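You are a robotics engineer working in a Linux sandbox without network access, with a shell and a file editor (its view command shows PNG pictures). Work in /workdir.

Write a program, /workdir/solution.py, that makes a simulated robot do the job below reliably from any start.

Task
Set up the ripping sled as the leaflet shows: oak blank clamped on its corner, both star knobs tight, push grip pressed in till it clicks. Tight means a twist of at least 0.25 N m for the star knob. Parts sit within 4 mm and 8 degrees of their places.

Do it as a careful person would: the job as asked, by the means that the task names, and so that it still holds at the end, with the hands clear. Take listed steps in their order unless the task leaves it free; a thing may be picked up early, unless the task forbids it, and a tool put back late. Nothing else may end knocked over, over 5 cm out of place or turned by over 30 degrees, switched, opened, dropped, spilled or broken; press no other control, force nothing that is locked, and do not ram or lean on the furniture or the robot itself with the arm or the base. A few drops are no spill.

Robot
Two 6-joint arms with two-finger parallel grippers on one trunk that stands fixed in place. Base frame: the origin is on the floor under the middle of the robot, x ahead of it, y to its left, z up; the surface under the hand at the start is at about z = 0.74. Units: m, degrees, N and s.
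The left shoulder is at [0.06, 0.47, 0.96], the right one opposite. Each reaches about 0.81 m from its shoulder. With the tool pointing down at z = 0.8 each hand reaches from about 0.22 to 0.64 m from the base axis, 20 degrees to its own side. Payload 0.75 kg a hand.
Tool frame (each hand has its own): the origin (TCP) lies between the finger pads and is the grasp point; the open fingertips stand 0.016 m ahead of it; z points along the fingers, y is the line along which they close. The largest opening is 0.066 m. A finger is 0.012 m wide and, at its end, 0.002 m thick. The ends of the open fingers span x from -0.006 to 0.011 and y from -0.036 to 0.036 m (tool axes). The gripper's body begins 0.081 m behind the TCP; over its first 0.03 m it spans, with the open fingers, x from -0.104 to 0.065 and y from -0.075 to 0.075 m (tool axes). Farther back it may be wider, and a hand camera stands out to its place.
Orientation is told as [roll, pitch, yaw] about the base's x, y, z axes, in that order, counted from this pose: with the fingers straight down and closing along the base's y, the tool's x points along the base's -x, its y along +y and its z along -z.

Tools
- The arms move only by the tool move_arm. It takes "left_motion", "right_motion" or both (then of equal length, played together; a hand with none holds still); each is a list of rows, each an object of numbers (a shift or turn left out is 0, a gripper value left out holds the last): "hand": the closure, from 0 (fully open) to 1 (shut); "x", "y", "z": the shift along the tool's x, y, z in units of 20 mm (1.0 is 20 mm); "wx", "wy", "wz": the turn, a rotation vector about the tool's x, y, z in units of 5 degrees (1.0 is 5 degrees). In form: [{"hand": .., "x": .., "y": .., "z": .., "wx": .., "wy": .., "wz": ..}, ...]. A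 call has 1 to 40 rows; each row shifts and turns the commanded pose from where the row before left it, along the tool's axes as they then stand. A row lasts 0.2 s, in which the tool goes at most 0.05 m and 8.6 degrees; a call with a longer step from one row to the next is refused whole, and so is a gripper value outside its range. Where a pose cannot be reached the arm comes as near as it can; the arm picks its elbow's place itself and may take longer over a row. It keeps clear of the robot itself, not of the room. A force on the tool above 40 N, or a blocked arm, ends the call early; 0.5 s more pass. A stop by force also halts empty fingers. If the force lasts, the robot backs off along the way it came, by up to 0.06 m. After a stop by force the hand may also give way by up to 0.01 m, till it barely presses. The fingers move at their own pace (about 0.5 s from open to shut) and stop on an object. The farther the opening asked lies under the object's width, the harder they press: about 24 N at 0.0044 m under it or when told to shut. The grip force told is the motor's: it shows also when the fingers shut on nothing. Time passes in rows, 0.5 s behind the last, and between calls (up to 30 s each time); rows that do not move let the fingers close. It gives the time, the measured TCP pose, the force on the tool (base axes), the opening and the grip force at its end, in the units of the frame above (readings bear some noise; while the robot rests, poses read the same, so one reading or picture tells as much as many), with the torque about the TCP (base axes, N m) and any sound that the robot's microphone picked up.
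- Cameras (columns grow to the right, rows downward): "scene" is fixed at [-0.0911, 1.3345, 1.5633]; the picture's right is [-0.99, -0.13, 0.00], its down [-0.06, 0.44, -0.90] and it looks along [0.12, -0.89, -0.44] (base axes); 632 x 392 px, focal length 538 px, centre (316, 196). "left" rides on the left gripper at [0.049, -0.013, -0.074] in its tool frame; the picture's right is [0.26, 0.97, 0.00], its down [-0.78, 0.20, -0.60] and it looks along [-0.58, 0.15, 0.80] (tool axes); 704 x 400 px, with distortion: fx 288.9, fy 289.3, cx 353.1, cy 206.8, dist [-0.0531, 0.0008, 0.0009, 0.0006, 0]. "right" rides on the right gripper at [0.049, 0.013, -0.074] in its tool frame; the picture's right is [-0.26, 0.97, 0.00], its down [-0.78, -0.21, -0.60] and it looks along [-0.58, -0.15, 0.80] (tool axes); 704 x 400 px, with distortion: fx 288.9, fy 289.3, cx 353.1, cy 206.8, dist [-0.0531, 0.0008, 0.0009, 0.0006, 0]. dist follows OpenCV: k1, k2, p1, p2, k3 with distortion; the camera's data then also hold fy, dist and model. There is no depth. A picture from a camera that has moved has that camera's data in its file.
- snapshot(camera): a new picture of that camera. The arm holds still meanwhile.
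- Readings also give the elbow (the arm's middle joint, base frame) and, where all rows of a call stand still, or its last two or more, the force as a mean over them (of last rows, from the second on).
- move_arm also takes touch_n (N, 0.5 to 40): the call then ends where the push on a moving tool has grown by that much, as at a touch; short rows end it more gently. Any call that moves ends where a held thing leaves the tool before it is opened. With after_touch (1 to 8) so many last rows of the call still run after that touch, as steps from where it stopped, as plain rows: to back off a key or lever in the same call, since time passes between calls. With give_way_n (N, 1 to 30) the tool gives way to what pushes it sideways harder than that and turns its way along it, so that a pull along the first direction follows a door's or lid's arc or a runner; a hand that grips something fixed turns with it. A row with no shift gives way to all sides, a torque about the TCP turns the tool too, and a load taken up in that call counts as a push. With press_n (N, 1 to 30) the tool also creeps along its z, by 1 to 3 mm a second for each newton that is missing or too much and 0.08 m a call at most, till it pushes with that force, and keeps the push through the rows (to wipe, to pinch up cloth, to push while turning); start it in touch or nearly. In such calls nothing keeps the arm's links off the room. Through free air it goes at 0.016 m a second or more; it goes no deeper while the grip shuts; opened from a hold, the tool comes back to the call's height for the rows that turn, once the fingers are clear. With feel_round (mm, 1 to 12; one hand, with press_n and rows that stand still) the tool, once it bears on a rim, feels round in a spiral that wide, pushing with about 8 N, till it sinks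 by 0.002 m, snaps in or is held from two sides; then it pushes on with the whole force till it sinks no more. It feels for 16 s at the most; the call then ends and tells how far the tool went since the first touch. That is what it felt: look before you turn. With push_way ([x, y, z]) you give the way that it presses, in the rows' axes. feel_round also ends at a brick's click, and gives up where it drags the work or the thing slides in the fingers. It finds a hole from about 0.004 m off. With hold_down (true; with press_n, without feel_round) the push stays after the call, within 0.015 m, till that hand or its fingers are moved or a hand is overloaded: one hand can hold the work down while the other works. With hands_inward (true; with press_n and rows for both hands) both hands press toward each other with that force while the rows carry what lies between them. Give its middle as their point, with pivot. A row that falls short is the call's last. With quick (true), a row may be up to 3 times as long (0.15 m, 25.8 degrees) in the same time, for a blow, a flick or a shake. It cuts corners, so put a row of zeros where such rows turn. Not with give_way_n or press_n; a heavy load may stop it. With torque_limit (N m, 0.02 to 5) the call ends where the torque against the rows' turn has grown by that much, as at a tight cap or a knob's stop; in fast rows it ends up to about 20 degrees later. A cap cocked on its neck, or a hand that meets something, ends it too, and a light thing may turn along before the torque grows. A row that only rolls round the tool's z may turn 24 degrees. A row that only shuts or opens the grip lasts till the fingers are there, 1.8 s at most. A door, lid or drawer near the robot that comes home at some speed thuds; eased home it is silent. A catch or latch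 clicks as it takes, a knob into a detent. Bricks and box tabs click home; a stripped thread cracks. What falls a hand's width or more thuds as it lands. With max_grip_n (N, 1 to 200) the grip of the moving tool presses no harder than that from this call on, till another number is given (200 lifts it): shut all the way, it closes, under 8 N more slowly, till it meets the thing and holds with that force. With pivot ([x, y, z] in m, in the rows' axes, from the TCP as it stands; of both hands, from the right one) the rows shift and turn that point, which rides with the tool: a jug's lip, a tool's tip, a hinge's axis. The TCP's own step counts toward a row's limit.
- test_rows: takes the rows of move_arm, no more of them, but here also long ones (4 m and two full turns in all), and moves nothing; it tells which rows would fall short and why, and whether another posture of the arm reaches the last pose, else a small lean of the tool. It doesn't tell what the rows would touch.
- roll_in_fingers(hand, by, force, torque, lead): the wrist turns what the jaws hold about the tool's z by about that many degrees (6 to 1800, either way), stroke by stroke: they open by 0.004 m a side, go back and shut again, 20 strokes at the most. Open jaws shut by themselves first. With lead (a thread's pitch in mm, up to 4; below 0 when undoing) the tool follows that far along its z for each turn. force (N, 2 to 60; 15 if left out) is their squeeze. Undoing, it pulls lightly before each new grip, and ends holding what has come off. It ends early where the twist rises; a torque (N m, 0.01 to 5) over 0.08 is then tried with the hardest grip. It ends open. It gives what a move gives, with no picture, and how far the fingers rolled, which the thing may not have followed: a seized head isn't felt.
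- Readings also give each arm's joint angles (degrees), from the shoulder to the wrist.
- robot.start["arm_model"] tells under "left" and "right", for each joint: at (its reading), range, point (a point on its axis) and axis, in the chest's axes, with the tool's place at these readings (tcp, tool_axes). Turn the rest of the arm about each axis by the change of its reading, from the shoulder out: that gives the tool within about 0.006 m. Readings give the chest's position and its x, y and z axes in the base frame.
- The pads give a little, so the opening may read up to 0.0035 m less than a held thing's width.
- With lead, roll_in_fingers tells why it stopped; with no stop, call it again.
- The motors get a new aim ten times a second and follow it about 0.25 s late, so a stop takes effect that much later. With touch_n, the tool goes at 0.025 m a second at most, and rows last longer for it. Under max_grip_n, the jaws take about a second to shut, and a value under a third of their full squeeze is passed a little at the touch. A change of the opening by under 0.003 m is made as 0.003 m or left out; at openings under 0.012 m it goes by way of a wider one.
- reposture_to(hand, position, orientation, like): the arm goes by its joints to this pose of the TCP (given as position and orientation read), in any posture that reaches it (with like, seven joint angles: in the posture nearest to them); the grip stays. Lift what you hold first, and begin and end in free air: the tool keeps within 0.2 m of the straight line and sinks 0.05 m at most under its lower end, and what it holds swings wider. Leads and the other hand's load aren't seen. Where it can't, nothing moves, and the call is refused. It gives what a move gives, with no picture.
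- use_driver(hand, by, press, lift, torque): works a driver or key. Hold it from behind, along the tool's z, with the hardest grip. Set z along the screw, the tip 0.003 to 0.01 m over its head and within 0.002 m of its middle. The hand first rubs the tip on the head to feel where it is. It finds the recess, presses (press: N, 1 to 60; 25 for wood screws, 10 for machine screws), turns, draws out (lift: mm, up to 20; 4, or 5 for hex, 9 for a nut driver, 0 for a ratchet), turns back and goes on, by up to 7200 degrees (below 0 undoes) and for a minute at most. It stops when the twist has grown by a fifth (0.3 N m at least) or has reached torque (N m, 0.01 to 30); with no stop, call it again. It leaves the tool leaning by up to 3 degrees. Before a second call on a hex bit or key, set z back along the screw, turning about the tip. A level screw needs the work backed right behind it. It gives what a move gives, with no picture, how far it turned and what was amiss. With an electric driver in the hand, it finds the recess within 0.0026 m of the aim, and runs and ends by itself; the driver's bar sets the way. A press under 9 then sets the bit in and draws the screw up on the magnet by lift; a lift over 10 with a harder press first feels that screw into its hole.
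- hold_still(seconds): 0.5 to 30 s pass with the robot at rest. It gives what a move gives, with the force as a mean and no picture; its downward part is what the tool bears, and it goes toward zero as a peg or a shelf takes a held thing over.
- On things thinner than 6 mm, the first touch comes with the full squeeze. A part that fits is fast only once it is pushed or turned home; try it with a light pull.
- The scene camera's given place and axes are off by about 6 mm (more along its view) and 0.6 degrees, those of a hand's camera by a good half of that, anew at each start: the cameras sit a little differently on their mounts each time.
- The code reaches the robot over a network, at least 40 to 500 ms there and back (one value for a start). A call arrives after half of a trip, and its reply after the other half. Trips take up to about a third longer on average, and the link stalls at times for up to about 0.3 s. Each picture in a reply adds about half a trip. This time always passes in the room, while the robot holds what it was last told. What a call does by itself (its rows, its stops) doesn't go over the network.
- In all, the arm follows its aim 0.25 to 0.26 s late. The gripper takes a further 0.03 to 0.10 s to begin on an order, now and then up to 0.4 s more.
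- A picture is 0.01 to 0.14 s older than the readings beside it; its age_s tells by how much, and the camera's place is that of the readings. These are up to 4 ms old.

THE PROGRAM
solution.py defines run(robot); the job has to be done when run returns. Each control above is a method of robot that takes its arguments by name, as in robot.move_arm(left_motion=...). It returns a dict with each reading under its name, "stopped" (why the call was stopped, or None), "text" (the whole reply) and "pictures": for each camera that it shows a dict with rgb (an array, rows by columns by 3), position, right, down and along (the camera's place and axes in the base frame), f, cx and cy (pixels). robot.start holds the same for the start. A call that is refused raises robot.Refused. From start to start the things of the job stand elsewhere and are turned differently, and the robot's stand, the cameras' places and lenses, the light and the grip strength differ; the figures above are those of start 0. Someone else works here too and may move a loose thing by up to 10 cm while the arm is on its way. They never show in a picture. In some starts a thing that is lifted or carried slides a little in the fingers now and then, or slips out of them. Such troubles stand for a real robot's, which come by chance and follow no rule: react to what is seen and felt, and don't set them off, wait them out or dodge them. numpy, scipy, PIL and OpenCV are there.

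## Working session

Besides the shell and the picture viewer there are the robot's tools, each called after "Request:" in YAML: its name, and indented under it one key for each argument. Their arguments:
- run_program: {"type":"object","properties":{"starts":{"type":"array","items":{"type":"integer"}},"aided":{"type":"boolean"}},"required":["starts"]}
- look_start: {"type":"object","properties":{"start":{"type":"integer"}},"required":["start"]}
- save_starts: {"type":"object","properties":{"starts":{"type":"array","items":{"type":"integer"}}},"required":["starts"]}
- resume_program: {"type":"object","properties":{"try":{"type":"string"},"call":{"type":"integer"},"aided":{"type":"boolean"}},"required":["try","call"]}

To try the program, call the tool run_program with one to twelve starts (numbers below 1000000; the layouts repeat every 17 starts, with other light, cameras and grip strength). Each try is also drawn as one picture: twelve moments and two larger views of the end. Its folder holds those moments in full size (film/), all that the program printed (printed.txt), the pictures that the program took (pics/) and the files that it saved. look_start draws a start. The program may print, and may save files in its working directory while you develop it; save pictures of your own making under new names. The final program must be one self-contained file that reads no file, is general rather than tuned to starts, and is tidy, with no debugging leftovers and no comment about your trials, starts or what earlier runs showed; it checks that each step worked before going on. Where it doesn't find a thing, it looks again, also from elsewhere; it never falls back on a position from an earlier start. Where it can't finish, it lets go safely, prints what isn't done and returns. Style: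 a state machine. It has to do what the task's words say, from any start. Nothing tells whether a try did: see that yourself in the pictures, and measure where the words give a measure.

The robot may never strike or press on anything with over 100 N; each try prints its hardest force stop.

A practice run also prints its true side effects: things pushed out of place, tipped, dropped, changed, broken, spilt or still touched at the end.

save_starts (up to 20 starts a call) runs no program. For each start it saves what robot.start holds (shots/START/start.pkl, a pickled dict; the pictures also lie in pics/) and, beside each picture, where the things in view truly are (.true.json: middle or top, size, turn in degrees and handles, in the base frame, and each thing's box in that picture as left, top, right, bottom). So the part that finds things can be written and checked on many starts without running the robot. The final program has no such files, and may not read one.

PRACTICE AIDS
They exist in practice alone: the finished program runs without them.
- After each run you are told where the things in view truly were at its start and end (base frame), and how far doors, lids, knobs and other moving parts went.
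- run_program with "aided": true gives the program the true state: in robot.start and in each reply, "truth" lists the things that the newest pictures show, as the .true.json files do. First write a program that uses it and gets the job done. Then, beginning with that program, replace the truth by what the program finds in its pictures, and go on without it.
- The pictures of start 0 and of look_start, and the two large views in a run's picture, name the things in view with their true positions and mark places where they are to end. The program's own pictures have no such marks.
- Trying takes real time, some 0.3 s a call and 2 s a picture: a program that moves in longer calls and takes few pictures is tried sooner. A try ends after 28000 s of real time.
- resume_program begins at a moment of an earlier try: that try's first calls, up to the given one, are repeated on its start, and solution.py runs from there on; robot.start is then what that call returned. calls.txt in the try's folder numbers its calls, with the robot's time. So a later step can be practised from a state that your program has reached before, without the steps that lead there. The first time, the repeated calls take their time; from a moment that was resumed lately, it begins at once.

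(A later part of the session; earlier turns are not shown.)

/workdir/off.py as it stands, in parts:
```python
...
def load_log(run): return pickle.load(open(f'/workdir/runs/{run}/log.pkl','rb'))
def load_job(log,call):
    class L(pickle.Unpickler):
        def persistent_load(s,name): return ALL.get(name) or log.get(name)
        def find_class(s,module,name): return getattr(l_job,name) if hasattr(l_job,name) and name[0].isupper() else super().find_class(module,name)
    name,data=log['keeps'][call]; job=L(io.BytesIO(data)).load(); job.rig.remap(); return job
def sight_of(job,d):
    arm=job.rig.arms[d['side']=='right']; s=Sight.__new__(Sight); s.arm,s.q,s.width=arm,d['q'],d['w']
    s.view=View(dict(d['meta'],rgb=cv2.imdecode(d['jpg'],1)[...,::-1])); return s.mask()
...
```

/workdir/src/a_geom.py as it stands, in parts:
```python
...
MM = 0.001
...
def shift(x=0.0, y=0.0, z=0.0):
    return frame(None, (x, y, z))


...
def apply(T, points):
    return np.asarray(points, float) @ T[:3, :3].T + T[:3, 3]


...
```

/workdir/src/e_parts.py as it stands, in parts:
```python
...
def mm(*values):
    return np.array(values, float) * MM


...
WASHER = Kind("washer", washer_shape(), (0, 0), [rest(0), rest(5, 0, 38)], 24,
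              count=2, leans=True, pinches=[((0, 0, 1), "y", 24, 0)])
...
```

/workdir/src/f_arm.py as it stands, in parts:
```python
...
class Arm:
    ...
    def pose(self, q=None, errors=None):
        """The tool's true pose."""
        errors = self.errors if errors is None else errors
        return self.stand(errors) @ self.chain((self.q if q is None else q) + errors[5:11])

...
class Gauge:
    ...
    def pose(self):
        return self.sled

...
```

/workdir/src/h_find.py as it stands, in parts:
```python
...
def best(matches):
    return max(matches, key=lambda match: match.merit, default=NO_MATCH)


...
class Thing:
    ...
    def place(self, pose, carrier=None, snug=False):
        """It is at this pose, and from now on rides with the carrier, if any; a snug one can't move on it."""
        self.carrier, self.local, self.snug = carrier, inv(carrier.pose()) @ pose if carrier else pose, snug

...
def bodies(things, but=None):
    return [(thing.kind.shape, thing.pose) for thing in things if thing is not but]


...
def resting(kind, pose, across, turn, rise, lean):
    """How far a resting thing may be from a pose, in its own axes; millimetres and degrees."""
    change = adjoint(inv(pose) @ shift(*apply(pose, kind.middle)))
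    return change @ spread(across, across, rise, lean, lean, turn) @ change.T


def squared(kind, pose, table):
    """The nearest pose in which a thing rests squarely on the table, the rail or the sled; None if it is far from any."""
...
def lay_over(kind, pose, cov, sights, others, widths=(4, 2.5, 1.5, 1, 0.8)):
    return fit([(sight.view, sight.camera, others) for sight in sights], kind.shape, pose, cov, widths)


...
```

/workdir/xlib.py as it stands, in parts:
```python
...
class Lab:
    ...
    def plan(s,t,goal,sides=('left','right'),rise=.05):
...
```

```bash
cd /workdir && cat off.py && ls runs 2>/dev/null | tail -20; ls -d */ | head -50; cat lg.sh; cat t48.py
```

```text
"""offline helpers: load_job(run, call) -> job, log ; sights_of(job, log, a, b)"""
import sys,pickle,time,io,resource
sys.path.insert(0,'/workdir/src')
from l_job import *
import l_job
from mont import mont
ALL={k.name:k for k in KINDS+[SLED]}
rss=lambda:resource.getrusage(resource.RUSAGE_SELF).ru_maxrss//1024
tl=lambda T:round(math.degrees(math.acos(min(1,-T[2,2]))))
def load_log(run): return pickle.load(open(f'/workdir/runs/{run}/log.pkl','rb'))
def load_job(log,call):
    class L(pickle.Unpickler):
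        def persistent_load(s,name): return ALL.get(name) or log.get(name)
        def find_class(s,module,name): return getattr(l_job,name) if hasattr(l_job,name) and name[0].isupper() else super().find_class(module,name)
    name,data=log['keeps'][call]; job=L(io.BytesIO(data)).load(); job.rig.remap(); return job
def sight_of(job,d):
    arm=job.rig.arms[d['side']=='right']; s=Sight.__new__(Sight); s.arm,s.q,s.width=arm,d['q'],d['w']
    s.view=View(dict(d['meta'],rgb=cv2.imdecode(d['jpg'],1)[...,::-1])); return s.mask()
def flush():
    print('\n'.join(LOG['text'])); LOG['text'].clear()
def cases(): return pickle.load(open('/workdir/v/cases.pkl','rb'))
def open_case(c):
    cl,b=pickle.load(open(f"/workdir/v/grid_{c['run']}.pkl",'rb'))
    job=load_job(dict(keeps=c['keeps'],clutter=cl,bare=b),c['call'])
    return job,[sight_of(job,d) for d in c['pics']]
026_start136
026_start137
026_start138
026_start139
026_start140
026_start141
027_start138
028_start138
029_start142
029_start143
029_start145
029_start146
029_start147
029_start151
030_start146
031_start146
032_start146
033_start142
034_start146
035_start142
old_src10/
old_src11/
old_src12/
old_src13/
old_src4/
old_src5/
old_src6/
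old_src7/
old_src8/
old_src9/
pics/
runs/
shots/
src/
start0/
v/
#!/bin/bash
# lg.sh RUN a b [grep -v pattern]
awk -v a=$2 -v b=$3 '{n=substr($1,2)+0; if(n>=a&&n<=b) print}' runs/$1/log.txt | grep -Ev "${4:-XXXX}" | sed -E 's/ +/ /g; s/\[ /[/g; s/ \]/]/g' | cut -c1-${W:-170}
import glob,re,collections
rows=[]
for f in sorted(glob.glob('runs/*/log.txt')):
    run=f.split('/')[1]; n=int(run[:3])
    if n<20: continue
    kind=None; cur=None; state=''; settled=''
    for l in open(f):
        m=re.match(r'\[(\d+)\] PLAN (\D+?) \[(.*?)\] (\w+) tilt (\d+) (.) (\d+) pad \[(.*?)\]',l)
        if m: kind=m.group(2); plan=(m.group(4),int(m.group(5)),float(m.group(8).split()[2]),float(m.group(3).split()[2]))
        m=re.match(r'\[\d+\] ([A-Z_]+) t ',l)
        if m: state=m.group(1)
        if 'settled' in l: settled=l.split('settled')[1].strip()
        m=re.match(r'\[(\d+)\]\s+grip ([\d.]+) of .*moved \[(.*?)\]',l)
        if m and state=='FETCH' and kind=='washer':
            cur=[run,int(m.group(1)),*plan,float(m.group(2)),[float(x) for x in m.group(3).split()][:3],settled[:22],'','']; rows.append(cur)
        if cur and ('behold' in l or 'SLID' in l) and not cur[-2]: cur[-2]=re.sub(r'\s+',' ',l.split('washer')[1].split(']')[0])[:34] if 'washer' in l else ''
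        if cur and 'left the tool' in l: cur[-1]+='SLIP '
        if state=='CHOOSE': cur=None
for r in sorted(rows,key=lambda r:r[6]): print(*r)
```

```bash
cd /workdir && cat src/f_arm.py
```

```text
from e_parts import *


# ---------------------------------------------------------------- the arms

UPPER_ARM = (0.05955, 0.3)
FOREARM = 0.3
HAND = 0.2
CRANK = math.atan2(*UPPER_ARM)
DOWN = np.diag([-1.0, 1.0, -1.0])
JOINTS = [0, 1, 3, 4, 5, 6]
# How far an arm may truly be from its readings: its stand's shift and tilt, its joints' zeros, its camera's seat.
ARM_ERRORS = np.r_[mm(6, 6, 3), np.array([0.4, 0.4, 1.5, 1, 1, 4, 2, 4]) * DEG, mm(0.6, 0.6, 0.6), [0.15 * DEG] * 3]
# The joints' stiffness in N m per radian, and the lag at which each one breaks away from its friction.
STIFFNESS = np.array([67, 230, 223, 37, 63, 7.5])
FRICTION = np.array([0.25, 0.9, 0.4, 0.25, 0.2, 0.35]) * DEG
LOG = dict(calls=[], pics=[], count=0, text=[])  #dev
U6 = np.array([MM, MM, MM, DEG, DEG, DEG])  #dev
np.set_printoptions(precision=1, suppress=True, linewidth=200)  #dev
def say(*words):  #dev
    LOG["text"].append(f"[{LOG['count']}] " + " ".join(f"{w:.2f}" if isinstance(w, float) else str(w) for w in words))  #dev
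def shown(tag, *items):  #dev
    LOG["pics"][-1]["tag"] = tag; LOG["pics"][-1]["items"] += [(k.name, p) for k, p in items]  #dev
def note_call(arm, tag, options):  #dev
    LOG["calls"].append(dict(n=LOG["count"], tag=tag, side=arm.side, aim=arm.aim, q=arm.q, sag=arm.sag(arm.q), pose=arm.pose(), reply={k: v for k, v in arm.link.reply.items() if k not in ("pictures", "text", "truth")}, options=options))  #dev


class Trouble(Exception):
    """A step that didn't work out."""


def spin(axis, angles):
    """Turns about the y (1) or z (2) axis, one matrix for each angle."""
    R = np.zeros(np.shape(angles) + (3, 3))
    a, b = (2, 0) if axis == 1 else (0, 1)
    R[..., axis, axis] = 1
    R[..., a, a] = R[..., b, b] = np.cos(angles)
    R[..., b, a] = np.sin(angles)
    R[..., a, b] = -np.sin(angles)
    return R


class Link:
    """The line to the robot. Each reply tells both arms where they are."""

    def __init__(self, robot):
        self.robot, self.reply, self.clicked = robot, robot.start, False
        self.arms = [Arm(self, side) for side in ("left", "right")]

    def call(self, name, **arguments):
        try:
            self.reply = getattr(self.robot, name)(**arguments)
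        except self.robot.Refused as refusal:
            raise Trouble(f"{name} was refused: {refusal}") from refusal
        LOG["count"] += 1; LOG["clock"] = self.reply.get("clock", LOG.get("clock", 0))  #dev
        self.clicked |= any(sound in str(self.reply.get("heard")) for sound in ("snap", "click"))
        if self.reply.get("heard"): say("   HEARD", self.reply["heard"])  #dev
        for arm in self.arms:
            arm.note(self.reply)
        return self.reply


class Arm:
    """One arm: where it reads, where it was told to be, and how far its readings are from the truth."""

    def __init__(self, link, side):
        self.link, self.side, self.readings = link, side, {}
        start, model = link.reply, link.reply["arm_model"][side]
        self.sign = math.copysign(1, model["axis"][0][2])
        self.shoulder = np.array(start["chest position"]) + model["point"][1]
        self.limits = np.radians(np.array(model["range"])[JOINTS])
        self.errors = np.zeros(len(ARM_ERRORS))
        self.note(start)
        picture = start["pictures"][side]
        axes = Rotation.from_matrix(np.array([picture["right"], picture["down"], picture["along"]]).T).as_matrix()
        self.seat = inv(self.chain(self.q)) @ frame(axes, picture["position"])
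        self.aim, self.hand = self.q.copy(), 0.0

    def note(self, reply):
        self.readings.update({key.split("_", 1)[1]: value for key, value in reply.items() if key.startswith(self.side + "_")})
        turn = Rotation.from_euler("xyz", self.readings["orientation"], degrees=True).as_matrix() @ DOWN
        self.q = self.solve(frame(turn, self.readings["position"]))[0]
        self.width = float(self.readings["width"])
        if reply.get("stopped"):
            self.aim = self.q.copy()

    def chain(self, q):
        """The tool's pose at these joint angles, as the robot reckons it."""
        q = np.asarray(q)
        upper = spin(2, self.sign * q[..., 0]) @ spin(1, q[..., 1])
        fore = upper @ spin(1, q[..., 2])
        tool = fore @ spin(2, self.sign * q[..., 3]) @ spin(1, q[..., 4]) @ spin(2, self.sign * q[..., 5])
        T = np.zeros(q.shape[:-1] + (4, 4))
        T[..., :3, :3], T[..., 3, 3] = tool, 1
        T[..., :3, 3] = self.shoulder + upper @ [UPPER_ARM[0], 0, UPPER_ARM[1]] + FOREARM * fore[..., 2] + HAND * tool[..., 2]
        return T

    def solve(self, T):
        """The joint angles for a pose as the robot reckons it, and the reach to spare in metres."""
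        wrist = T[..., :3, 3] - HAND * T[..., :3, 2] - self.shoulder
        out, far, upper = np.hypot(wrist[..., 0], wrist[..., 1]), np.linalg.norm(wrist, axis=-1), math.hypot(*UPPER_ARM)
        bend = np.arccos(np.clip((far ** 2 - upper ** 2 - FOREARM ** 2) / (2 * upper * FOREARM), -1, 1))
        lift = np.arctan2(out, wrist[..., 2]) - np.arctan2(FOREARM * np.sin(bend), upper + FOREARM * np.cos(bend)) - CRANK
        swing = np.arctan2(wrist[..., 1], wrist[..., 0])
        M = np.swapaxes(spin(2, swing) @ spin(1, lift + bend + CRANK), -1, -2) @ T[..., :3, :3]
        q = [self.sign * swing, lift, bend + CRANK, self.sign * np.arctan2(M[..., 1, 2], M[..., 0, 2]),
             np.arccos(np.clip(M[..., 2, 2], -1, 1)), self.sign * np.arctan2(M[..., 2, 1], -M[..., 2, 0])]
        return np.stack(q, -1), upper + FOREARM - far

    def stand(self, errors):
        return shift(*self.shoulder) @ nudge(np.r_[errors[:5], 0]) @ shift(*-self.shoulder)

    def pose(self, q=None, errors=None):
        """The tool's true pose."""
        errors = self.errors if errors is None else errors
        return self.stand(errors) @ self.chain((self.q if q is None else q) + errors[5:11])

    def camera(self, q=None, errors=None):
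        errors = self.errors if errors is None else errors
        return self.pose(q, errors) @ self.seat @ nudge(errors[11:])

    def joints(self, T):
        """The readings at which the tool truly has this pose, and the reach to spare."""
        q, spare = self.solve(inv(self.stand(self.errors)) @ T)
        return q - self.errors[5:11], spare

    def room(self, q):
        """How far these joint angles keep from their limits and from the wrist's dead point."""
        left = np.minimum(q - self.limits[:, 0], self.limits[:, 1] - q + np.radians([0, 1.3, 0, 0, 0, 0]))
        return np.minimum((left * [1, 7, 1, 1, 1, 1]).min(-1), q[..., 4])

    def sag(self, q):
        """How far the soft joints hang beyond their aim under the arm's weight."""
        hand = math.sin(q[1] + q[2] + q[4])
        return np.array([0, 1.1 + 0.5 * hand, 0.4, 0, 0.5 * hand - 0.1, 0]) * DEG

    def sync(self):
        """Sets the commanded pose anew, so that the arm stays where it is and pushes on nothing."""
        aim = self.q - self.sag(self.q)
        T = self.chain(aim)
        angles = Rotation.from_matrix(T[:3, :3] @ DOWN).as_euler("xyz", degrees=True)
        try:
            if not self.link.call("reposture_to", hand=self.side, position=T[:3, 3].tolist(), orientation=angles.tolist(),
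                                  like=np.insert(np.degrees(aim), 2, 0).tolist())["stopped"]:
                self.aim = aim
        except Trouble:
            say("   SYNC REFUSED")  #dev
            self.play(self.route([aim], 0.01))
        note_call(self, "sync", {})  #dev

    def play(self, aims, hand=None, **options):
        """Sends one row for each set of joint angles. Only a call with options may be stopped; it tells if it was."""
        self.hand = self.hand if hand is None else float(np.clip(hand, 0, 1))
        for first in range(0, len(aims), 40):
            chunk = list(aims[first:first + 40])
            poses = self.chain(np.array([self.aim] + chunk))
            steps = [gap(a, b) / [0.02, 0.02, 0.02, 5 * DEG, 5 * DEG, 5 * DEG] for a, b in zip(poses, poses[1:])]
            rows = [dict(zip(("x", "y", "z", "wx", "wy", "wz"), step.tolist()), hand=self.hand) for step in steps]
            stopped = self.link.call("move_arm", **{self.side + "_motion": rows}, **options)["stopped"]
            if not stopped:
                self.aim = np.array(chunk[-1])
            note_call(self, __import__("sys")._getframe(1).f_code.co_name, options)  #dev
            if stopped and not options:
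                raise Trouble(stopped)
            if stopped:
                return True
            if not options and np.abs(self.slack()).max() > 7 * DEG or "leant on" in self.link.reply["text"]:
                raise Trouble(f"the {self.side} arm is kept from its way")
        return False

    def route(self, corners, pace):
        """Joint angles through the corners from the present aim, at so many metres a row at most, eased at both ends."""
        corners = np.array([self.aim] + list(corners))
        fine = np.vstack([corners[:1]] + [np.linspace(a, b, 25)[1:] for a, b in zip(corners, corners[1:])])
        poses = self.chain(fine)
        moved = np.linalg.norm(np.diff(poses[:, :3, 3], axis=0), axis=1)
        turned = np.linalg.norm(np.diff(poses[:, :3, :3], axis=0), axis=(1, 2)) / math.sqrt(2)
        turned = np.maximum(turned, 0.7 * np.abs(np.diff(fine, axis=0)).max(1))
        rows = np.r_[0, np.cumsum(np.maximum(moved / pace, turned / min(7.5 * DEG, pace / 0.08)) + 1e-9)]
        count = math.ceil(rows[-1] + 0.5) + 1
        speeds = np.minimum(np.minimum(np.arange(count) + 0.5, count - np.arange(count) - 0.5) / 1.5, 1)
        while rows[-1] > speeds.sum():
            speeds = np.insert(speeds, len(speeds) // 2, 1)
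        at = np.cumsum(speeds) / speeds.sum() * rows[-1]
        return list(np.stack([np.interp(at, rows, joint) for joint in fine.T], 1))

    def slack(self):
        """How far each joint's aim is ahead of it, apart from its sag."""
        return self.aim - self.q + self.sag(self.q)

    def take_up(self, slack, step):
        """The slack at which the joints follow this step at once."""
        way = np.sign(step)
        return slack + way * np.maximum(0.8 * FRICTION - way * slack, 0) * np.minimum(np.abs(step) / (0.2 * DEG), 1)

    def load(self, force, point, q):
        """The lag that lets each joint bear its share of a push straight down at a point of the tool."""
        return self.jacobian(point, q)[:, 2] * -force / STIFFNESS

    def move(self, *corners, pace=0.035):
        """Goes through these joint readings, allowing for sag and friction."""
        aims = [q - self.sag(q) + self.take_up(0, q - last) for last, q in zip((self.q,) + corners, corners)]
        self.play(self.route(aims, pace))

    def follow(self, poses, pace, force=0, **options):
        """Goes through poses that lie close together, each joint taking up its friction as it sets off."""
        q, aims, most = self.q, [], FRICTION + 0.4 * DEG
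        slack = np.clip(self.slack() - self.load(force, PAD, q), -most, most)
        for goal in self.joints(np.array(poses))[0]:
            if np.abs(goal - q).max() > 0.6:
                raise Trouble("the wrist would swing round")
            slack = self.take_up(slack, goal - q)
            aims += [end - self.sag(end) + slack + self.load(force, PAD, end) for end in (q, goal)]
            q = goal
        return self.play(self.route(aims, pace), **options)

    def glide(self, goal, pace=0.012, **options):
        """Goes to a pose in a straight line."""
        start = self.pose()
        way = gap(start, goal)
        count = int(max(norm(way[:3]) / 0.015, norm(way[3:]) / 0.1)) + 1
        return self.follow([start @ nudge(way * (k + 1) / count) for k in range(count)], pace, **options)

    def step(self, change):
        """Moves the joints by a little; those that aren't to move keep their slack."""
        slack = self.take_up(np.clip(self.slack(), -2.5 * FRICTION, 2.5 * FRICTION), change)
        self.play(self.route([self.q - self.sag(self.q) + slack + change], 0.02))

    def settle(self, goal, point, across, height, tries=7, short=0.0):
        """Edges a point of the tool toward where it is at the goal, to within so much.

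        With short, it stays so far above the goal, on the line along which the shoulder alone would lower it.
        """
        down = self.jacobian(point, self.q)[1] if short else UP

        def miss(q):
            pose = self.pose(q)
            left = apply(goal, point) - apply(pose, point)
            return np.r_[left[:2] - down[:2] / down[2] * left[2], left[2] + short, rotvec(goal[:3, :3] @ pose[:3, :3].T)]

        weights = 1 / np.r_[mm(0.3, 0.3, 0.3 * height / across), np.radians([0.8, 0.8, 0.5])]
        for _ in range(tries):
            left = miss(self.q)
            if norm(left[:2]) < across and abs(left[2]) < height and norm(left[3:]) < 1.5 * DEG:
                break
            rate = np.array([left - miss(self.q + 1e-4 * joint) for joint in np.eye(6)]).T / 1e-4
            freedom = np.radians([0.25, 0.1 if abs(left[2]) < 5 * MM else 1, 0.4, 1.5, 1.5, 2])
            self.step(np.linalg.lstsq(np.vstack([rate * weights[:, None], np.diag(1 / freedom)]),
                                      np.r_[left * weights, np.zeros(6)], rcond=None)[0].clip(-2 * DEG, 2 * DEG))
        say("   settled", miss(self.q) / U6, _)  #dev

    def drop(self, metres):
        """Lowers the hand by the shoulder alone."""
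        self.step(np.eye(6)[1] * metres / -self.jacobian(PAD, self.q)[1, 2])

    def is_held(self, point):
        """Whether something keeps a point of the tool from swinging aside."""
        middle, places = self.q - self.sag(self.q), []
        for swing in np.radians([1.4, -1.4, 0]):
            self.play(self.route([middle + np.eye(6)[0] * swing], 0.008))
            places.append(apply(self.pose(), point))
        say("   tug", (places[0] - places[2]) / MM, (places[1] - places[2]) / MM)  #dev
        return norm(places[0] - places[1]) < 2.5 * MM

    def jacobian(self, point, q):
        """For each joint, how a point of the tool shifts as it moves."""
        moved = self.pose(q + 1e-5 * np.eye(7, 6)) @ np.r_[point, 1]
        return (moved[:6, :3] - moved[6, :3]) / 1e-5

    def bear(self, force, point):
        """Leans straight down with a point of the tool."""
        friction = 0.8 * FRICTION * np.tanh(self.jacobian(point, self.q)[:, 2] / -0.05)
        aim = self.q - self.sag(self.q) + self.load(force, point, self.q) + friction
        self.play(self.route([aim], 0.008) + [aim])

    def feel(self, force, radius):
        """Presses straight down and feels round for a hole, within so many millimetres."""
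        self.play([self.aim] * 3, press_n=force, push_way=(-self.pose()[2, :3]).tolist(), feel_round=radius)
        say("   felt:", str(self.link.reply["stopped"])[:110])  #dev
        self.sync()

    def grip(self, width):
        self.play([self.aim] * 3, hand=1 - width / OPEN)


class Sight:
    """A picture together with the readings at which it was taken."""

    def __init__(self, arm, picture):
        self.arm, self.q, self.width = arm, arm.q.copy(), arm.width
        self.view = View(picture)

    def mask(self):
        self.view.free, self.view.fields = free_pixels(self.view, self.arm.seat, self.width), {}
        return self

    def unmask(self):
        self.view.free, self.view.fields = np.ones_like(self.view.free), {}
        return self

    @property
    def camera(self):
        return self.arm.camera(self.q)


class Gauge:
    """A Kalman filter over both arms' errors and the sled's pose, fed with sightings of the sled."""

    SCATTER = spread(0.25, 0.25, 0.25, 0.06, 0.06, 0.06)

    def __init__(self, arms, sled):
        self.arms, self.origin = list(arms), sled
        self.first = np.diag(np.r_[ARM_ERRORS, ARM_ERRORS, mm(50, 50, 10), 0.1 * DEG, 0.1 * DEG, 15 * DEG] ** 2)
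        self.cov = self.first.copy()
        self.set(np.zeros(len(self.cov)))

    def set(self, state):
        self.state = state
        self.sled = self.origin @ nudge(state[-6:])
        for arm in self.arms:
            arm.errors = state[self.part(arm)]

    def pose(self):
        return self.sled

    def part(self, arm):
        first = self.arms.index(arm) * len(ARM_ERRORS)
        return slice(first, first + len(ARM_ERRORS))

    def predict(self, arm, q):
        """The sled's pose in the camera's frame, and how it changes with the state."""
        def seen(state):
            return inv(arm.camera(q, state[self.part(arm)])) @ self.origin @ nudge(state[-6:])

        pose, size = seen(self.state), len(self.state)
        rate = np.zeros((6, size))
        for k in [*range(size)[self.part(arm)], *range(size - 6, size)]:
            rate[:, k] = gap(pose, seen(self.state + 1e-5 * np.eye(size)[k])) / 1e-5
        return pose, rate

    def doubt(self, sight):
        rate = self.predict(sight.arm, sight.q)[1]
        return rate @ self.cov @ rate.T + self.SCATTER

    def learn(self, sightings, afresh=False):
        """Takes in (arm, readings, sled's pose in the camera's frame, information on it) for some pictures."""
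        before = np.zeros(len(self.state)) if afresh else self.state
        for _ in range(4 if afresh else 1):
            info = np.linalg.inv(self.first if afresh else self.cov)
            pull = info @ (before - self.state)
            for arm, q, seen, told in sightings:
                pose, rate = self.predict(arm, q)
                weight = told @ np.linalg.inv(np.eye(6) + self.SCATTER @ told)
                info, pull = info + rate.T @ weight @ rate, pull + rate.T @ weight @ gap(pose, seen)
            self.set(self.state + np.linalg.solve(info, pull))
        self.cov = np.linalg.inv(info)

    def anchor(self):
        """From now on all places are told in the frame in which the sled is where it now seems to be."""
        self.cov = self.cov - self.cov[:, -6:] @ np.linalg.solve(self.cov[-6:, -6:] + 1e-10 * np.eye(6), self.cov[-6:])

    def move(self, pose):
        """The sled has been moved to this pose on the table."""
        self.set(np.r_[self.state[:-6], self.state[-6:] + gap(self.sled, pose) * [1, 1, 0, 0, 0, 1]])
        self.loosen(5 * MM, 2 * DEG)

    def loosen(self, metres, angle):
        """Allows for the sled having been moved on the table."""
        self.cov[-6:, -6:] += np.diag([metres ** 2, metres ** 2, 0, 0, 0, angle ** 2])
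```

```bash
cd /workdir && ./lg.sh 035_start142 790 820 && cat > t52.py <<'EOF'
"""all washer last looks: joint square, joint askew, newest alone square"""
from off import *
import glob
runs=sys.argv[1:]
for run in runs:
    log=load_log(run); pics=log['pics']; keeps=sorted(log['keeps'])
    if 'clutter' not in log: continue
    for i,d in enumerate(pics):
        if d['tag']=='locate' and d['items'] and d['items'][0][0]=='washer' and i and pics[i-1]['tag']=='locate' and pics[i-1]['items'][0][0]=='washer' and d['w']<0.05:
            call=max(k for k in keeps if k<=d['n'])
            if log['keeps'][call][0]!='fetch': continue
            job=load_job(log,call); rig=job.rig; thing=job.plan.thing
            s0,s1=sight_of(job,pics[i-1]),sight_of(job,d)
            p0=pics[i-1]['items'][0][1]; thing.place(p0)
            sq=squared(WASHER,p0,rig.table); others=bodies(rig.things,thing); W=(6,4,2,1.2,0.8)
            f=lambda m:f"{m.score:.2f}/{m.count:3.0f} {np.round((apply(m.pose,WASHER.middle)-apply(p0,WASHER.middle))/MM,1)} t{math.degrees(math.acos(min(1,abs(m.pose[2,2])))):.0f}"
            st=[shift(x,y)@p0 for x,y in mm((0,0),(3,0),(-3,0),(0,3),(0,-3))]
            js=best(lay_over(WASHER,p,resting(WASHER,p,3,4,0.5,0.2),[s1,s0],others,W) for p in st)
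            ja=best(lay_over(WASHER,p,resting(WASHER,p,3,4,3,6),[s1,s0],others,W) for p in st)
            ns=best(lay_over(WASHER,p,resting(WASHER,p,3,4,0.5,0.2),[s1],others,W) for p in st)
            nz=best(lay_over(WASHER,p,resting(WASHER,p,3,4,2,0.2),[s1],others,W) for p in st)
            print(run,d['n'],f"z{(apply(p0,WASHER.middle)[2]-rig.table)/MM:.1f} t{math.degrees(math.acos(min(1,abs(p0[2,2])))):.0f}",'| js',f(js),'| ja',f(ja),'| ns',f(ns),'| nz',f(nz),flush=True)
    del log
EOF
./py t52.py 035_start142 033_start142 034_start146 029_start142 029_start143 029_start145 029_start146 029_start147 029_start151
```

```text
[790] settled [-0.7 -1.7 0. -0.3 -0.2 0.] 1
[791] lower [0.4 1.2 -0.5] [-0.4 0. 0.2] [-0.1 0.6 0.3 0.2 -0.2 -0.1]
[793] lower [0.3 1.2 -0.6] [-0.9 -0.1 0.1] [0. 1. 0.5 -0.8 -0.7 0.]
[793] set down [-0.6 -1.1 -0.6 -0.9 -0.1 0.1]
[798] askew 0.79 0.79 [-0.4 0.7 -0.1 -0.2 -0.4 0.]
[798] locate washer 0.79 0.68 104 [-0.4 0.7 -0. -0. -0. 0.]
[798] CHOOSE t 1255
[798] TRIAL (30, np.float64(-3.0), np.float64(0.0)) False right washer tilt 0.00 3.52
[801] askew 0.95 0.96 [-0.8 -0.7 0.5 0.1 0.5 -0.]
[801] locate washer 0.95 0.83 104 [-0.8 -0.6 0.1 -0. 0. 0.]
[804] askew 0.50 0.65 [1.3 0.1 4. -7.8 -4.7 0.1]
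[804] locate washer 0.65 0.54 208 [1.3 0.1 4. -7.8 -4.7 0.1]
[806] settled [-0.3 -0.4 0.2 -0.1 -0.4 0.1] 1
[807] grip 5.30 of 24.00 tool moved [1.1 -4.2 -1.8 -0.6 1. 0.4]
[810] TROUBLE the fingers missed the washer 
[810] RECOVER t 1272
[812] CHOOSE t 1274
[812] TRIAL (6, np.float64(0.0), np.float64(-0.0)) False right washer tilt 9.06 0.01
[815] askew 0.00 0.30 [6.9 -7.9 -2.4 1.3 -0.9 -0.1]
[815] locate washer 0.30 0.24 104 [6.9 -7.9 -2.4 1.3 -0.9 -0.1]
[815] TROUBLE the washer isn't where it was 
[815] RECOVER t 1280
[817] WRITE_OFF t 1282
[817] CHOOSE t 1282
[817] SEEK t 1282
033_start142 605 z13.9 t0 | js 0.73/208 [ 0.2 -0.2 -0.2] t0 | ja 0.73/208 [ 0.2 -0.3 -0.7] t1 | ns 0.78/104 [ 0.4 -0.3 -0. ] t0 | nz 0.78/104 [ 0.4 -0.3 -0.1] t0
029_start142 566 z13.9 t0 | js 0.77/208 [-0.   0.  -0.1] t0 | ja 0.78/208 [-0.   0.  -0.1] t2 | ns 0.75/104 [-0.1  0.  -0.3] t0 | nz 0.76/104 [-0.2  0.  -0.8] t0
029_start142 605 z13.9 t0 | js 0.73/208 [ 0.3 -0.1 -0.1] t0 | ja 0.73/208 [ 0.3 -0.1 -0.2] t1 | ns 0.80/104 [ 0.4 -0.1 -0.1] t0 | nz 0.80/104 [ 0.4 -0.1 -0.3] t0
029_start142 638 z4.4 t1 | js 0.81/208 [ 0.  -0.3 -0.1] t1 | ja 0.82/208 [ 0.  -0.3 -0.3] t4 | ns 0.85/104 [ 0.  -0.5  0.1] t1 | nz 0.85/104 [ 0.  -0.5  0.2] t1
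029_start142 672 z88.6 t1 | js 0.89/188 [ 0.  -0.1  0.1] t1 | ja 0.89/188 [-0.  -0.1  0.1] t1 | ns 0.88/ 94 [ 0.1 -0.2 -0. ] t1 | nz 0.88/ 94 [ 0.1 -0.3 -0.1] t1
029_start143 532 z13.9 t0 | js 0.70/208 [-0.   0.2 -0.4] t0 | ja 0.71/208 [-0.   0.2 -0.5] t1 | ns 0.79/104 [-0.   0.3 -0.5] t0 | nz 0.82/104 [-0.4  0.5 -1.2] t0
029_start143 564 z14.0 t0 | js 0.70/208 [-0.3  0.2  0.4] t0 | ja 0.72/208 [-0.3  0.2  0.9] t3 | ns 0.74/104 [-0.4  0.2 -0. ] t0 | nz 0.74/104 [-0.4  0.2 -0.1] t0
029_start145 483 z14.0 t0 | js 0.82/208 [ 0.1  0.1 -0.1] t0 | ja 0.83/208 [ 0.1  0.  -0.3] t1 | ns 0.80/104 [ 0.1  0.1 -0.2] t0 | nz 0.81/104 [ 0.2  0.  -0.4] t0
029_start145 513 z13.9 t0 | js 0.83/208 [ 0.1  0.1 -0.3] t0 | ja 0.84/208 [ 0.1  0.1 -0.5] t2 | ns 0.78/104 [ 0.1  0.2 -0.2] t0 | nz 0.80/104 [ 0.1  0.2 -0.6] t0
029_start146 545 z14.0 t0 | js 0.66/208 [-0.3  0.3 -0. ] t0 | ja 0.66/208 [-0.3  0.3 -0. ] t0 | ns 0.77/104 [-0.5  0.4 -0. ] t0 | nz 0.77/104 [-0.5  0.5 -0. ] t0
029_start146 577 z12.4 t42 | js 0.70/208 [-0.2 -0.   0.2] t42 | ja 0.70/208 [-0.1 -0.2  0.6] t42 | ns 0.76/104 [-0.3 -0.   0.1] t42 | nz 0.76/104 [-0.2 -0.1  0.4] t42
029_start146 604 z1.9 t0 | js 0.52/208 [ 0.  -0.  -0.2] t0 | ja 0.58/208 [-0.3 -0.  -1.3] t4 | ns 0.57/104 [ 0.5 -0.1  0.2] t0 | nz 0.58/104 [ 0.7 -0.2  0.7] t0
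029_start146 644 z1.8 t0 | js 0.55/208 [ 0.1  0.3 -0.1] t0 | ja 0.59/208 [-0.   0.3 -0.8] t4 | ns 0.61/104 [ 0.1  0.4 -0. ] t0 | nz 0.62/104 [0.5 0.3 0.5] t0
029_start147 502 z14.0 t0 | js 0.70/208 [-0.1 -0.   0. ] t0 | ja 0.71/208 [-0.  -0.1 -0.2] t2 | ns 0.70/104 [-0.1 -0.   0. ] t0 | nz 0.70/104 [-0.1 -0.   0. ] t0
029_start147 530 z14.0 t0 | js 0.71/208 [-0.2  0.2 -0.1] t0 | ja 0.71/208 [-0.1  0.1 -0.2] t1 | ns 0.72/104 [-0.3  0.2 -0.1] t0 | nz 0.72/104 [-0.2  0.2 -0.3] t0
029_start151 491 z14.1 t0 | js 0.75/208 [-0.1 -0.1 -0. ] t0 | ja 0.75/208 [-0.  -0.1 -0. ] t0 | ns 0.84/104 [-0.1 -0.2 -0.1] t0 | nz 0.84/104 [-0.1 -0.2 -0.1] t0
029_start151 524 z13.9 t0 | js 0.67/208 [ 0.2 -0.5 -0.7] t0 | ja 0.68/208 [ 0.2 -0.5 -1.5] t2 | ns 0.78/104 [ 0.4 -0.7 -0. ] t0 | nz 0.78/104 [ 0.4 -0.7 -0.1] t0
```

```bash
cd /workdir && sed -e "s/if log\['keeps'\]\[call\]\[0\]!='fetch': continue/pass/" -e "s/thing=job.plan.thing/thing=min((t for t in rig.things if t.kind is WASHER),key=lambda t:norm(t.middle-d['items'][0][1][:3,3]))/" t52.py > t53.py && ./py t53.py 035_start142 034_start146 032_start146 2>&1 | cut -c1-200; cat show.py
```

```text
035_start142 606 z14.0 t0 | js 0.88/208 [-0.  -0.1 -0. ] t0 | ja 0.88/208 [ 0.1 -0.1 -0.3] t1 | ns 0.82/104 [-0.1 -0.1  0. ] t0 | nz 0.82/104 [-0.1 -0.1  0.1] t0
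035_start142 634 z13.9 t0 | js 0.73/208 [-0.1  0.1  0.2] t0 | ja 0.73/208 [-0.1  0.1  0.3] t1 | ns 0.72/104 [-0.2  0.2 -0. ] t0 | nz 0.72/104 [-0.2  0.2 -0.1] t0
035_start142 663 z14.0 t0 | js 0.76/208 [-0.2 -0.   0.2] t0 | ja 0.77/208 [-0.2 -0.1  0.6] t3 | ns 0.63/104 [-0.3 -0.1 -0.2] t0 | nz 0.63/104 [-0.3 -0.1 -0.5] t0
035_start142 690 z14.0 t0 | js 0.72/208 [-0.1 -0.1 -0.2] t0 | ja 0.73/208 [-0.2 -0.  -0.8] t2 | ns 0.76/104 [-0.1 -0.1 -0.2] t0 | nz 0.77/104 [-0.3 -0.1 -0.7] t0
035_start142 719 z13.9 t0 | js 0.74/208 [-0.1  0.1  0.1] t0 | ja 0.74/208 [-0.   0.1  0.2] t1 | ns 0.81/104 [-0.2  0.1 -0.1] t0 | nz 0.81/104 [-0.2  0.1 -0.1] t0
035_start142 748 z14.0 t0 | js 0.60/208 [-0.6 -0.3  0.6] t0 | ja 0.61/208 [-0.6 -0.3  1. ] t1 | ns 0.71/104 [-0.9 -0.5 -0.1] t0 | nz 0.72/104 [-1.  -0.5 -0.3] t0
035_start142 776 z13.9 t0 | js 0.73/208 [-0. -0. -0.] t0 | ja 0.73/208 [-0. -0.  0.] t1 | ns 0.73/104 [-0.1 -0.  -0.2] t0 | nz 0.73/104 [-0.2 -0.  -0.4] t0
035_start142 804 z14.1 t0 | js 0.49/208 [-1.1 -1.1  0.3] t0 | ja 0.65/208 [-1.  -0.6  3.8] t9 | ns 0.69/104 [-1.2 -1.3 -0.1] t0 | nz 0.69/104 [-1.2 -1.3 -0.3] t0
035_start142 837 z4.9 t13 | js 0.58/208 [-0.3 -0.2 -0. ] t13 | ja 0.60/208 [-0.2 -0.4  0.6] t14 | ns 0.64/104 [-0.5 -0.5 -0. ] t13 | nz 0.64/104 [-0.5 -0.5 -0.1] t13
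035_start142 869 z14.0 t0 | js 0.69/208 [-0.1  0.   0.4] t0 | ja 0.70/208 [ 0.  -0.   0.7] t1 | ns 0.76/104 [-0.5  0.1 -0. ] t0 | nz 0.76/104 [-0.5  0.1 -0. ] t0
035_start142 897 z14.0 t0 | js 0.67/208 [-0.5  0.2  0.9] t0 | ja 0.70/208 [-0.5  0.2  1.5] t3 | ns 0.74/104 [-1.   0.2 -0.1] t0 | nz 0.74/104 [-1.   0.2 -0.3] t0
035_start142 925 z14.0 t0 | js 0.72/208 [-0.1 -0.  -0. ] t0 | ja 0.72/208 [-0.1 -0.   0.1] t1 | ns 0.79/104 [-0.3  0.  -0.2] t0 | nz 0.80/104 [-0.4  0.  -0.6] t0
035_start142 953 z13.9 t0 | js 0.74/208 [-0.1 -0.   0.1] t0 | ja 0.74/208 [-0.1 -0.   0.2] t0 | ns 0.75/104 [-0.3 -0.  -0.2] t0 | nz 0.75/104 [-0.3 -0.  -0.4] t0
035_start142 982 z14.0 t0 | js 0.68/208 [-0.2 -0.3 -0.2] t0 | ja 0.69/208 [-0.3 -0.3 -0.7] t3 | ns 0.76/104 [-0.2 -0.5 -0.3] t0 | nz 0.77/104 [-0.4 -0.4 -0.7] t0
035_start142 1009 z14.0 t0 | js 0.85/208 [ 0.1  0.  -0. ] t0 | ja 0.85/208 [ 0.1  0.  -0.1] t0 | ns 0.81/104 [0.1 0.1 0. ] t0 | nz 0.81/104 [ 0.1  0.1 -0.1] t0
035_start142 1038 z3.8 t7 | js 0.83/208 [-0.2 -0.2 -0.4] t7 | ja 0.84/208 [-0.1  0.  -1.2] t6 | ns 0.92/104 [-0.4 -0.4 -0.2] t7 | nz 0.92/104 [-0.3 -0.3 -0.5] t7
034_start146 640 z2.2 t0 | js 0.77/208 [-0.1  0.1  0. ] t0 | ja 0.77/208 [ 0.1  0.  -0.7] t4 | ns 0.64/104 [-0.2  0.2  0.2] t0 | nz 0.64/104 [-0.5  0.4  0.8] t0
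034_start146 669 z2.1 t0 | js 0.73/208 [-0.   0.   0.3] t0 | ja 0.74/208 [-0.   0.1 -0.1] t3 | ns 0.57/104 [-0.   0.   0.2] t0 | nz 0.58/104 [-0.4  0.3  1.1] t0
034_start146 699 z2.2 t0 | js 0.72/208 [-0.1 -0.   0.2] t0 | ja 0.74/208 [-0.1 -0.  -0.3] t4 | ns 0.60/104 [-0.2 -0.1  0.3] t0 | nz 0.61/104 [-0.6  0.1  1.1] t0
034_start146 734 z2.2 t0 | js 0.86/208 [-0.1  0.1  0. ] t0 | ja 0.87/208 [-0.   0.  -0.1] t1 | ns 0.85/104 [-0.1  0.1 -0.1] t0 | nz 0.85/104 [-0.   0.1 -0.2] t0
034_start146 766 z2.1 t0 | js 0.74/208 [-0.1 -0.1  0.7] t0 | ja 0.77/208 [-0.3  0.1  1.2] t2 | ns 0.65/104 [ 0.2 -0.4  0.2] t0 | nz 0.65/104 [-0.1 -0.3  0.8] t0
034_start146 802 z2.2 t0 | js 0.80/208 [-0.1  0.  -0. ] t0 | ja 0.82/208 [ 0.1 -0.  -0.9] t3 | ns 0.73/104 [-0.3  0.1  0.1] t0 | nz 0.73/104 [-0.4  0.1  0.3] t0
034_start146 832 z2.1 t0 | js 0.71/208 [-0.2 -0.1  0.4] t0 | ja 0.73/208 [-0.2 -0.1  0.3] t3 | ns 0.61/104 [-0.4 -0.3  0.4] t0 | nz 0.63/104 [-0.7 -0.1  1.2] t0
034_start146 861 z2.1 t0 | js 0.70/208 [-0.2 -0.1  0.2] t0 | ja 0.73/208 [-0.  -0.1 -0.5] t4 | ns 0.55/104 [-0.4 -0.1  0.3] t0 | nz 0.57/104 [-0.7  0.1  1.1] t0
034_start146 892 z2.2 t0 | js 0.69/208 [-0.1 -0.   0.9] t0 | ja 0.74/208 [-0.4  0.2  2. ] t3 | ns 0.61/104 [ 0.6 -0.6 -0. ] t0 | nz 0.61/104 [ 0.6 -0.6  0. ] t0
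034_start146 923 z2.1 t0 | js 0.78/208 [-0.3  0.1 -0.7] t0 | ja 0.83/208 [-0.1  0.5 -2.2] t3 | ns 0.93/104 [-0.7 -0.2 -0.1] t0 | nz 0.94/104 [-0.7 -0.1 -0.4] t0
032_start146 580 z11.9 t41 | js 0.69/208 [-0.1 -0.1  0.9] t41 | ja 0.69/208 [-0.2 -0.3  1.2] t42 | ns 0.74/104 [0.2 0.7 0. ] t41 | nz 0.74/104 [0.1 0.4 0.3] t41
032_start146 609 z2.1 t0 | js 0.78/208 [-0.1 -0.  -0.2] t0 | ja 0.81/208 [ 0.1  0.2 -1.2] t3 | ns 0.74/104 [-0.3 -0.2 -0. ] t0 | nz 0.74/104 [-0.3 -0.2  0.1] t0
032_start146 632 z2.0 t0 | js 0.73/208 [-0.   0.4  0.4] t0 | ja 0.75/208 [-0.   0.3  0.3] t3 | ns 0.77/104 [0.2 0.7 0.3] t0 | nz 0.77/104 [-0.1  0.7  0.8] t0
032_start146 673 z89.9 t0 | js 0.50/191 [ 1.1  0.3 -1.2] t0 | ja 0.70/102 [-0.  -1.1 -5.3] t8 | ns 0.83/ 93 [ 1.5  0.5 -0.6] t0 | nz 0.88/ 93 [ 1.3  0.3 -1.8] t0
032_start146 791 z23.0 t0 | js 0.70/133 [ 0.  -0.  -0.1] t0 | ja 0.70/133 [-0.   0.1 -0.6] t1 | ns 0.45/ 29 [3.9 0.1 0. ] t0 | nz 0.45/ 29 [4.  0.1 0.1] t0
032_start146 1021 z1.9 t0 | js 0.79/208 [-0.1  0.1 -0.4] t0 | ja 0.80/208 [-0.1  0.3 -1.1] t1 | ns 0.68/104 [-0.3 -0.  -0.2] t0 | nz 0.69/104 [-0.2  0.2 -0.7] t0
032_start146 1053 z2.0 t0 | js 0.57/208 [-0.   0.2 -0.4] t0 | ja 0.58/208 [-0.3  0.1 -1.2] t1 | ns 0.57/104 [-0.   0.4 -0.3] t0 | nz 0.58/104 [-0.3  0.3 -1. ] t0
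"""show.py RUN n1,n2,tag,... [cols] [scale] [crop]"""
from dev import *
from e_parts import *
K={k.name:k for k in KINDS+[SLED]}
log=pickle.load(open('runs/'+sys.argv[1]+'/log.pkl','rb'))
tags=sys.argv[2].split(','); ims=[]; first=min(c['n'] for c in log['calls']+log['pics'])-1
import glob
for d in log['pics']:
    if d['tag'] in tags or str(d['n']) in tags:
        if 'jpg' in d: bgr=cv2.imdecode(d['jpg'],1)
        else:
            import json
            f=min(glob.glob(f"runs/{sys.argv[1]}/pics/*_{d['side']}.json"),key=lambda f:norm(np.array(json.load(open(f))['position'])-d['meta']['position'])); bgr=cv2.imread(f[:-4]+'png')
        v=View(dict(d['meta'],rgb=bgr[...,::-1])); v.free=free_pixels(v,d['seat'],d['w'])
        im=draw(v,[(K[k].shape,inv(d['cam'])@P) for k,P in d['items']] if 'raw' not in tags else [],float(sys.argv[4]) if len(sys.argv)>4 else 1,.65,eval(sys.argv[5]) if len(sys.argv)>5 else (100,0,604,300))
        cv2.putText(im,f"{d['n']} {d['tag']}",(5,18),0,.6,(0,0,255),2); ims.append(im)
mont(ims,'v/a.png',int(sys.argv[3]) if len(sys.argv)>3 else 3)
```

```bash
cd /workdir && cp -r src old_src14 && grep -n "class Match" -A32 src/c_view.py && grep -n "leans" src/*.py && cat x9b.txt && W=150 ./lg.sh 029_start146 571 660 "lower|settled|sled" | head -90
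```

```text
130:class Match:
131-    """A shape laid over the edges of one picture or more: its pose, what they tell of it, and how well it fits."""
132-
133-    def __init__(self, pose, info, score, count, weakest=0.0):
134-        self.pose, self.info, self.score, self.count = pose, info, score, count
135-        self.weakest, self.bonus = weakest, 0.0
136-
137-    @property
138-    def merit(self):
139-        return self.score * self.count / (self.count + 15)
140-
141-    @property
142-    def sureness(self):
143-        """The merit, with as much weight on the direction in which the edges fit worst as on all the others."""
144-        return (self.score + self.weakest) / 2 * self.count / (self.count + 15) + self.bonus
145-
146-    @property
147-    def evidence(self):
148-        """How many more of its points lie on edges than would by chance."""
149-        return self.count * (self.score - 0.35)
150-
151-
152-def fit(sights, shape, prior, cov, widths=(4, 2, 1.2, 0.8), start=None):
153-    """Fits the shape's pose to sights, each a view, its camera's pose and the (shape, pose) pairs in the way."""
154-    pose = prior if start is None else start
155-    stiffness = np.linalg.inv(cov)
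156-    for width in widths:
157-        probes = []
158-        for view, camera, others in sights:
159-            back = inv(camera)
160-            probes.append(probe(view, shape, back @ pose, max(3, round(2.5 * width)),
161-                                [(other, back @ where) for other, where in others]))
162-        probes = [p for p in probes if len(p[0])]
src/e_parts.py:142:    leans: it may well lie askew; rim: the fingers can take it all round, though it doesn't look the same.
src/e_parts.py:145:    def __init__(self, name, shape, tint, rests, turns, flips=(1, 1), pinches=(), count=1, leans=False, rim=False):
src/e_parts.py:147:        self.pinches, self.count, self.leans, self.round = pinches, count, leans, turns > 12
src/e_parts.py:169:            leans=True, pinches=[((0, 0, 21), "y", 21.6, 0), ((0, 0, 29), "y", 18.8, 0), ((0, 0, 61), "y", 34.8, 1)])
src/e_parts.py:177:              count=2, leans=True, pinches=[((0, 0, 1), "y", 24, 0)])
src/h_find.py:133:    return [lay_over(kind, pose, resting(kind, pose, 4, 6, *((3, 7) if kind.leans else (1, 0.3))), sights, others)
src/i_plan.py:177:        yaws, leans, backs, rises = np.array(list(itertools.product(
src/i_plan.py:179:        turns = np.array([frame(rot_z(yaw) @ rot_x(lean)) for yaw, lean in zip(yaws, leans)])
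src/i_plan.py:181:            tools, costs = pose @ self.kind.alike @ grasp, demerit + 6 * abs(yaws) + 12 * abs(leans) + 400 * (backs + rises)
src/j_rig.py:198:        if kind.leans or match.score < 0.66:
plain_choose = Job.choose
def choose(self):
    return None if self.open_seats()[0].kind is KNOB else plain_choose(self)
Job.choose = choose
[571] SEATED? washer 0.96 95 [-0.2 -0. 0. -0. 0. 0.] free 0.97 [-0.2 0. 0.6 -0.2 0.3 -0.]
[571] TICK t 929
[571] DONE washer
[571] CHOOSE t 929
[571] PLAN washer [381.1 -250. 750.9] right tilt 14 > 42 pad [-0. 0. 5.2] cost 8.77 to [499.7 95.1 825.9]
[571] FETCH t 929
[574] askew 0.00 0.66 [-0.1 0.8 0.3 -1.1 1.1 -0.4]
[574] locate washer 0.66 0.55 104 [-0.1 0.8 0.3 -1.1 1.1 -0.4]
[577] askew 0.00 0.72 [-0.5 0.2 0.3 0.1 -0. 0.]
[577] locate washer 0.72 0.63 208 [-0.5 0.2 0.3 0.1 -0. 0.]
[580] grip 21.50 of 24.00 tool moved [0.1 5.3 2.4 -1.3 0.4 -0.2]
[581] CARRY t 951
[582] HEARD thud
[582] TROUBLE stopped in row 6 (right hand): the held thing left the tool; the commanded pose is now the measured one 
[582] RECOVER t 954
[584] WRITE_OFF t 955
[584] CHOOSE t 955
[584] SEEK t 955
[591] suspect 0.753695 [361.9 -83.1 741.5] lying 0
[598] examined 0.49279922 0.59 [361.9 -82.6 740.4] lying 0 up [0.1 -0. 1.]
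[598] CHOOSE t 983
[598] PLAN washer [361.9 -82.6 740.4] right tilt 2 ~ 6 pad [0. 0. 6.2] cost 24.37 to [325. 0. 738.9]
[598] FETCH t 983
[601] askew 0.53 0.54 [-0.9 -0.6 -1. -0.2 1. -0.]
[601] locate washer 0.53 0.43 104 [-0.7 -0.7 -0.1 -0. -0. -0.]
[604] askew 0.53 0.59 [-0.4 0.1 -1.4 1.3 3.4 0.]
[604] locate washer 0.59 0.52 208 [-0.4 0.1 -1.4 1.3 3.4 0.]
[614] grip 21.20 of 24.00 tool moved [0.4 6.9 -1. -0.5 -0.4 0.5]
[615] CARRY t 1013
[616] TROUBLE stopped in row 5 (right hand): the held thing left the tool; the commanded pose is now the measured one 
[616] RECOVER t 1015
[618] WRITE_OFF t 1016
[618] CHOOSE t 1016
[618] SEEK t 1016
[626] suspect 0.7886828 [359.3 -43. 741.2] lying 0
[634] examined 0.7389952 0.83 [359.1 -43.1 741.5] lying 0 up [0. -0. 1.]
[634] CHOOSE t 1054
[634] PLAN washer [359.1 -43.1 741.5] left tilt 7 > 6 pad [0. 0. 5.2] cost 6.35 to [499.7 95.1 825.9]
[634] FETCH t 1054
[638] askew 0.97 0.97 [-0.1 0.5 0.3 -0.4 0.5 -0.]
[638] locate washer 0.97 0.85 104 [-0. 0.4 0. -0. 0. -0.]
[638] CHOOSE t 1067
[638] PLAN washer [359.1 -42.7 740.9] left tilt 0 > 0 pad [0. 0. 5.2] cost 7.45 to [499.7 95.1 825.9]
[638] FETCH t 1067
[641] askew 0.55 0.56 [-0.5 -0.1 -1.6 -1.1 0.6 0.]
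[641] locate washer 0.55 0.43 104 [-0.2 -0.1 -0.2 -0. -0. -0.]
[644] askew 0.55 0.59 [-0.1 0.3 -0.9 2. 3. 0.]
[644] locate washer 0.55 0.48 208 [0.2 0.3 -0.1 0. 0. 0.]
[648] grip 22.80 of 24.00 tool moved [-0.7 0.5 1. -0. -0. -0.]
[649] CARRY t 1096
[651] behold washer 0.76 79 [0.6 -0.3 -0. -0.4 -1.9 -0.] [0.76, 0.76, 0.71, 0.76]
[651] INSERT t 1098
[653] behold washer 0.72 79 [-0. -0. -0.5 -0.3 2.4 -0.] [0.72, 0.72, 0.71, 0.7]
```

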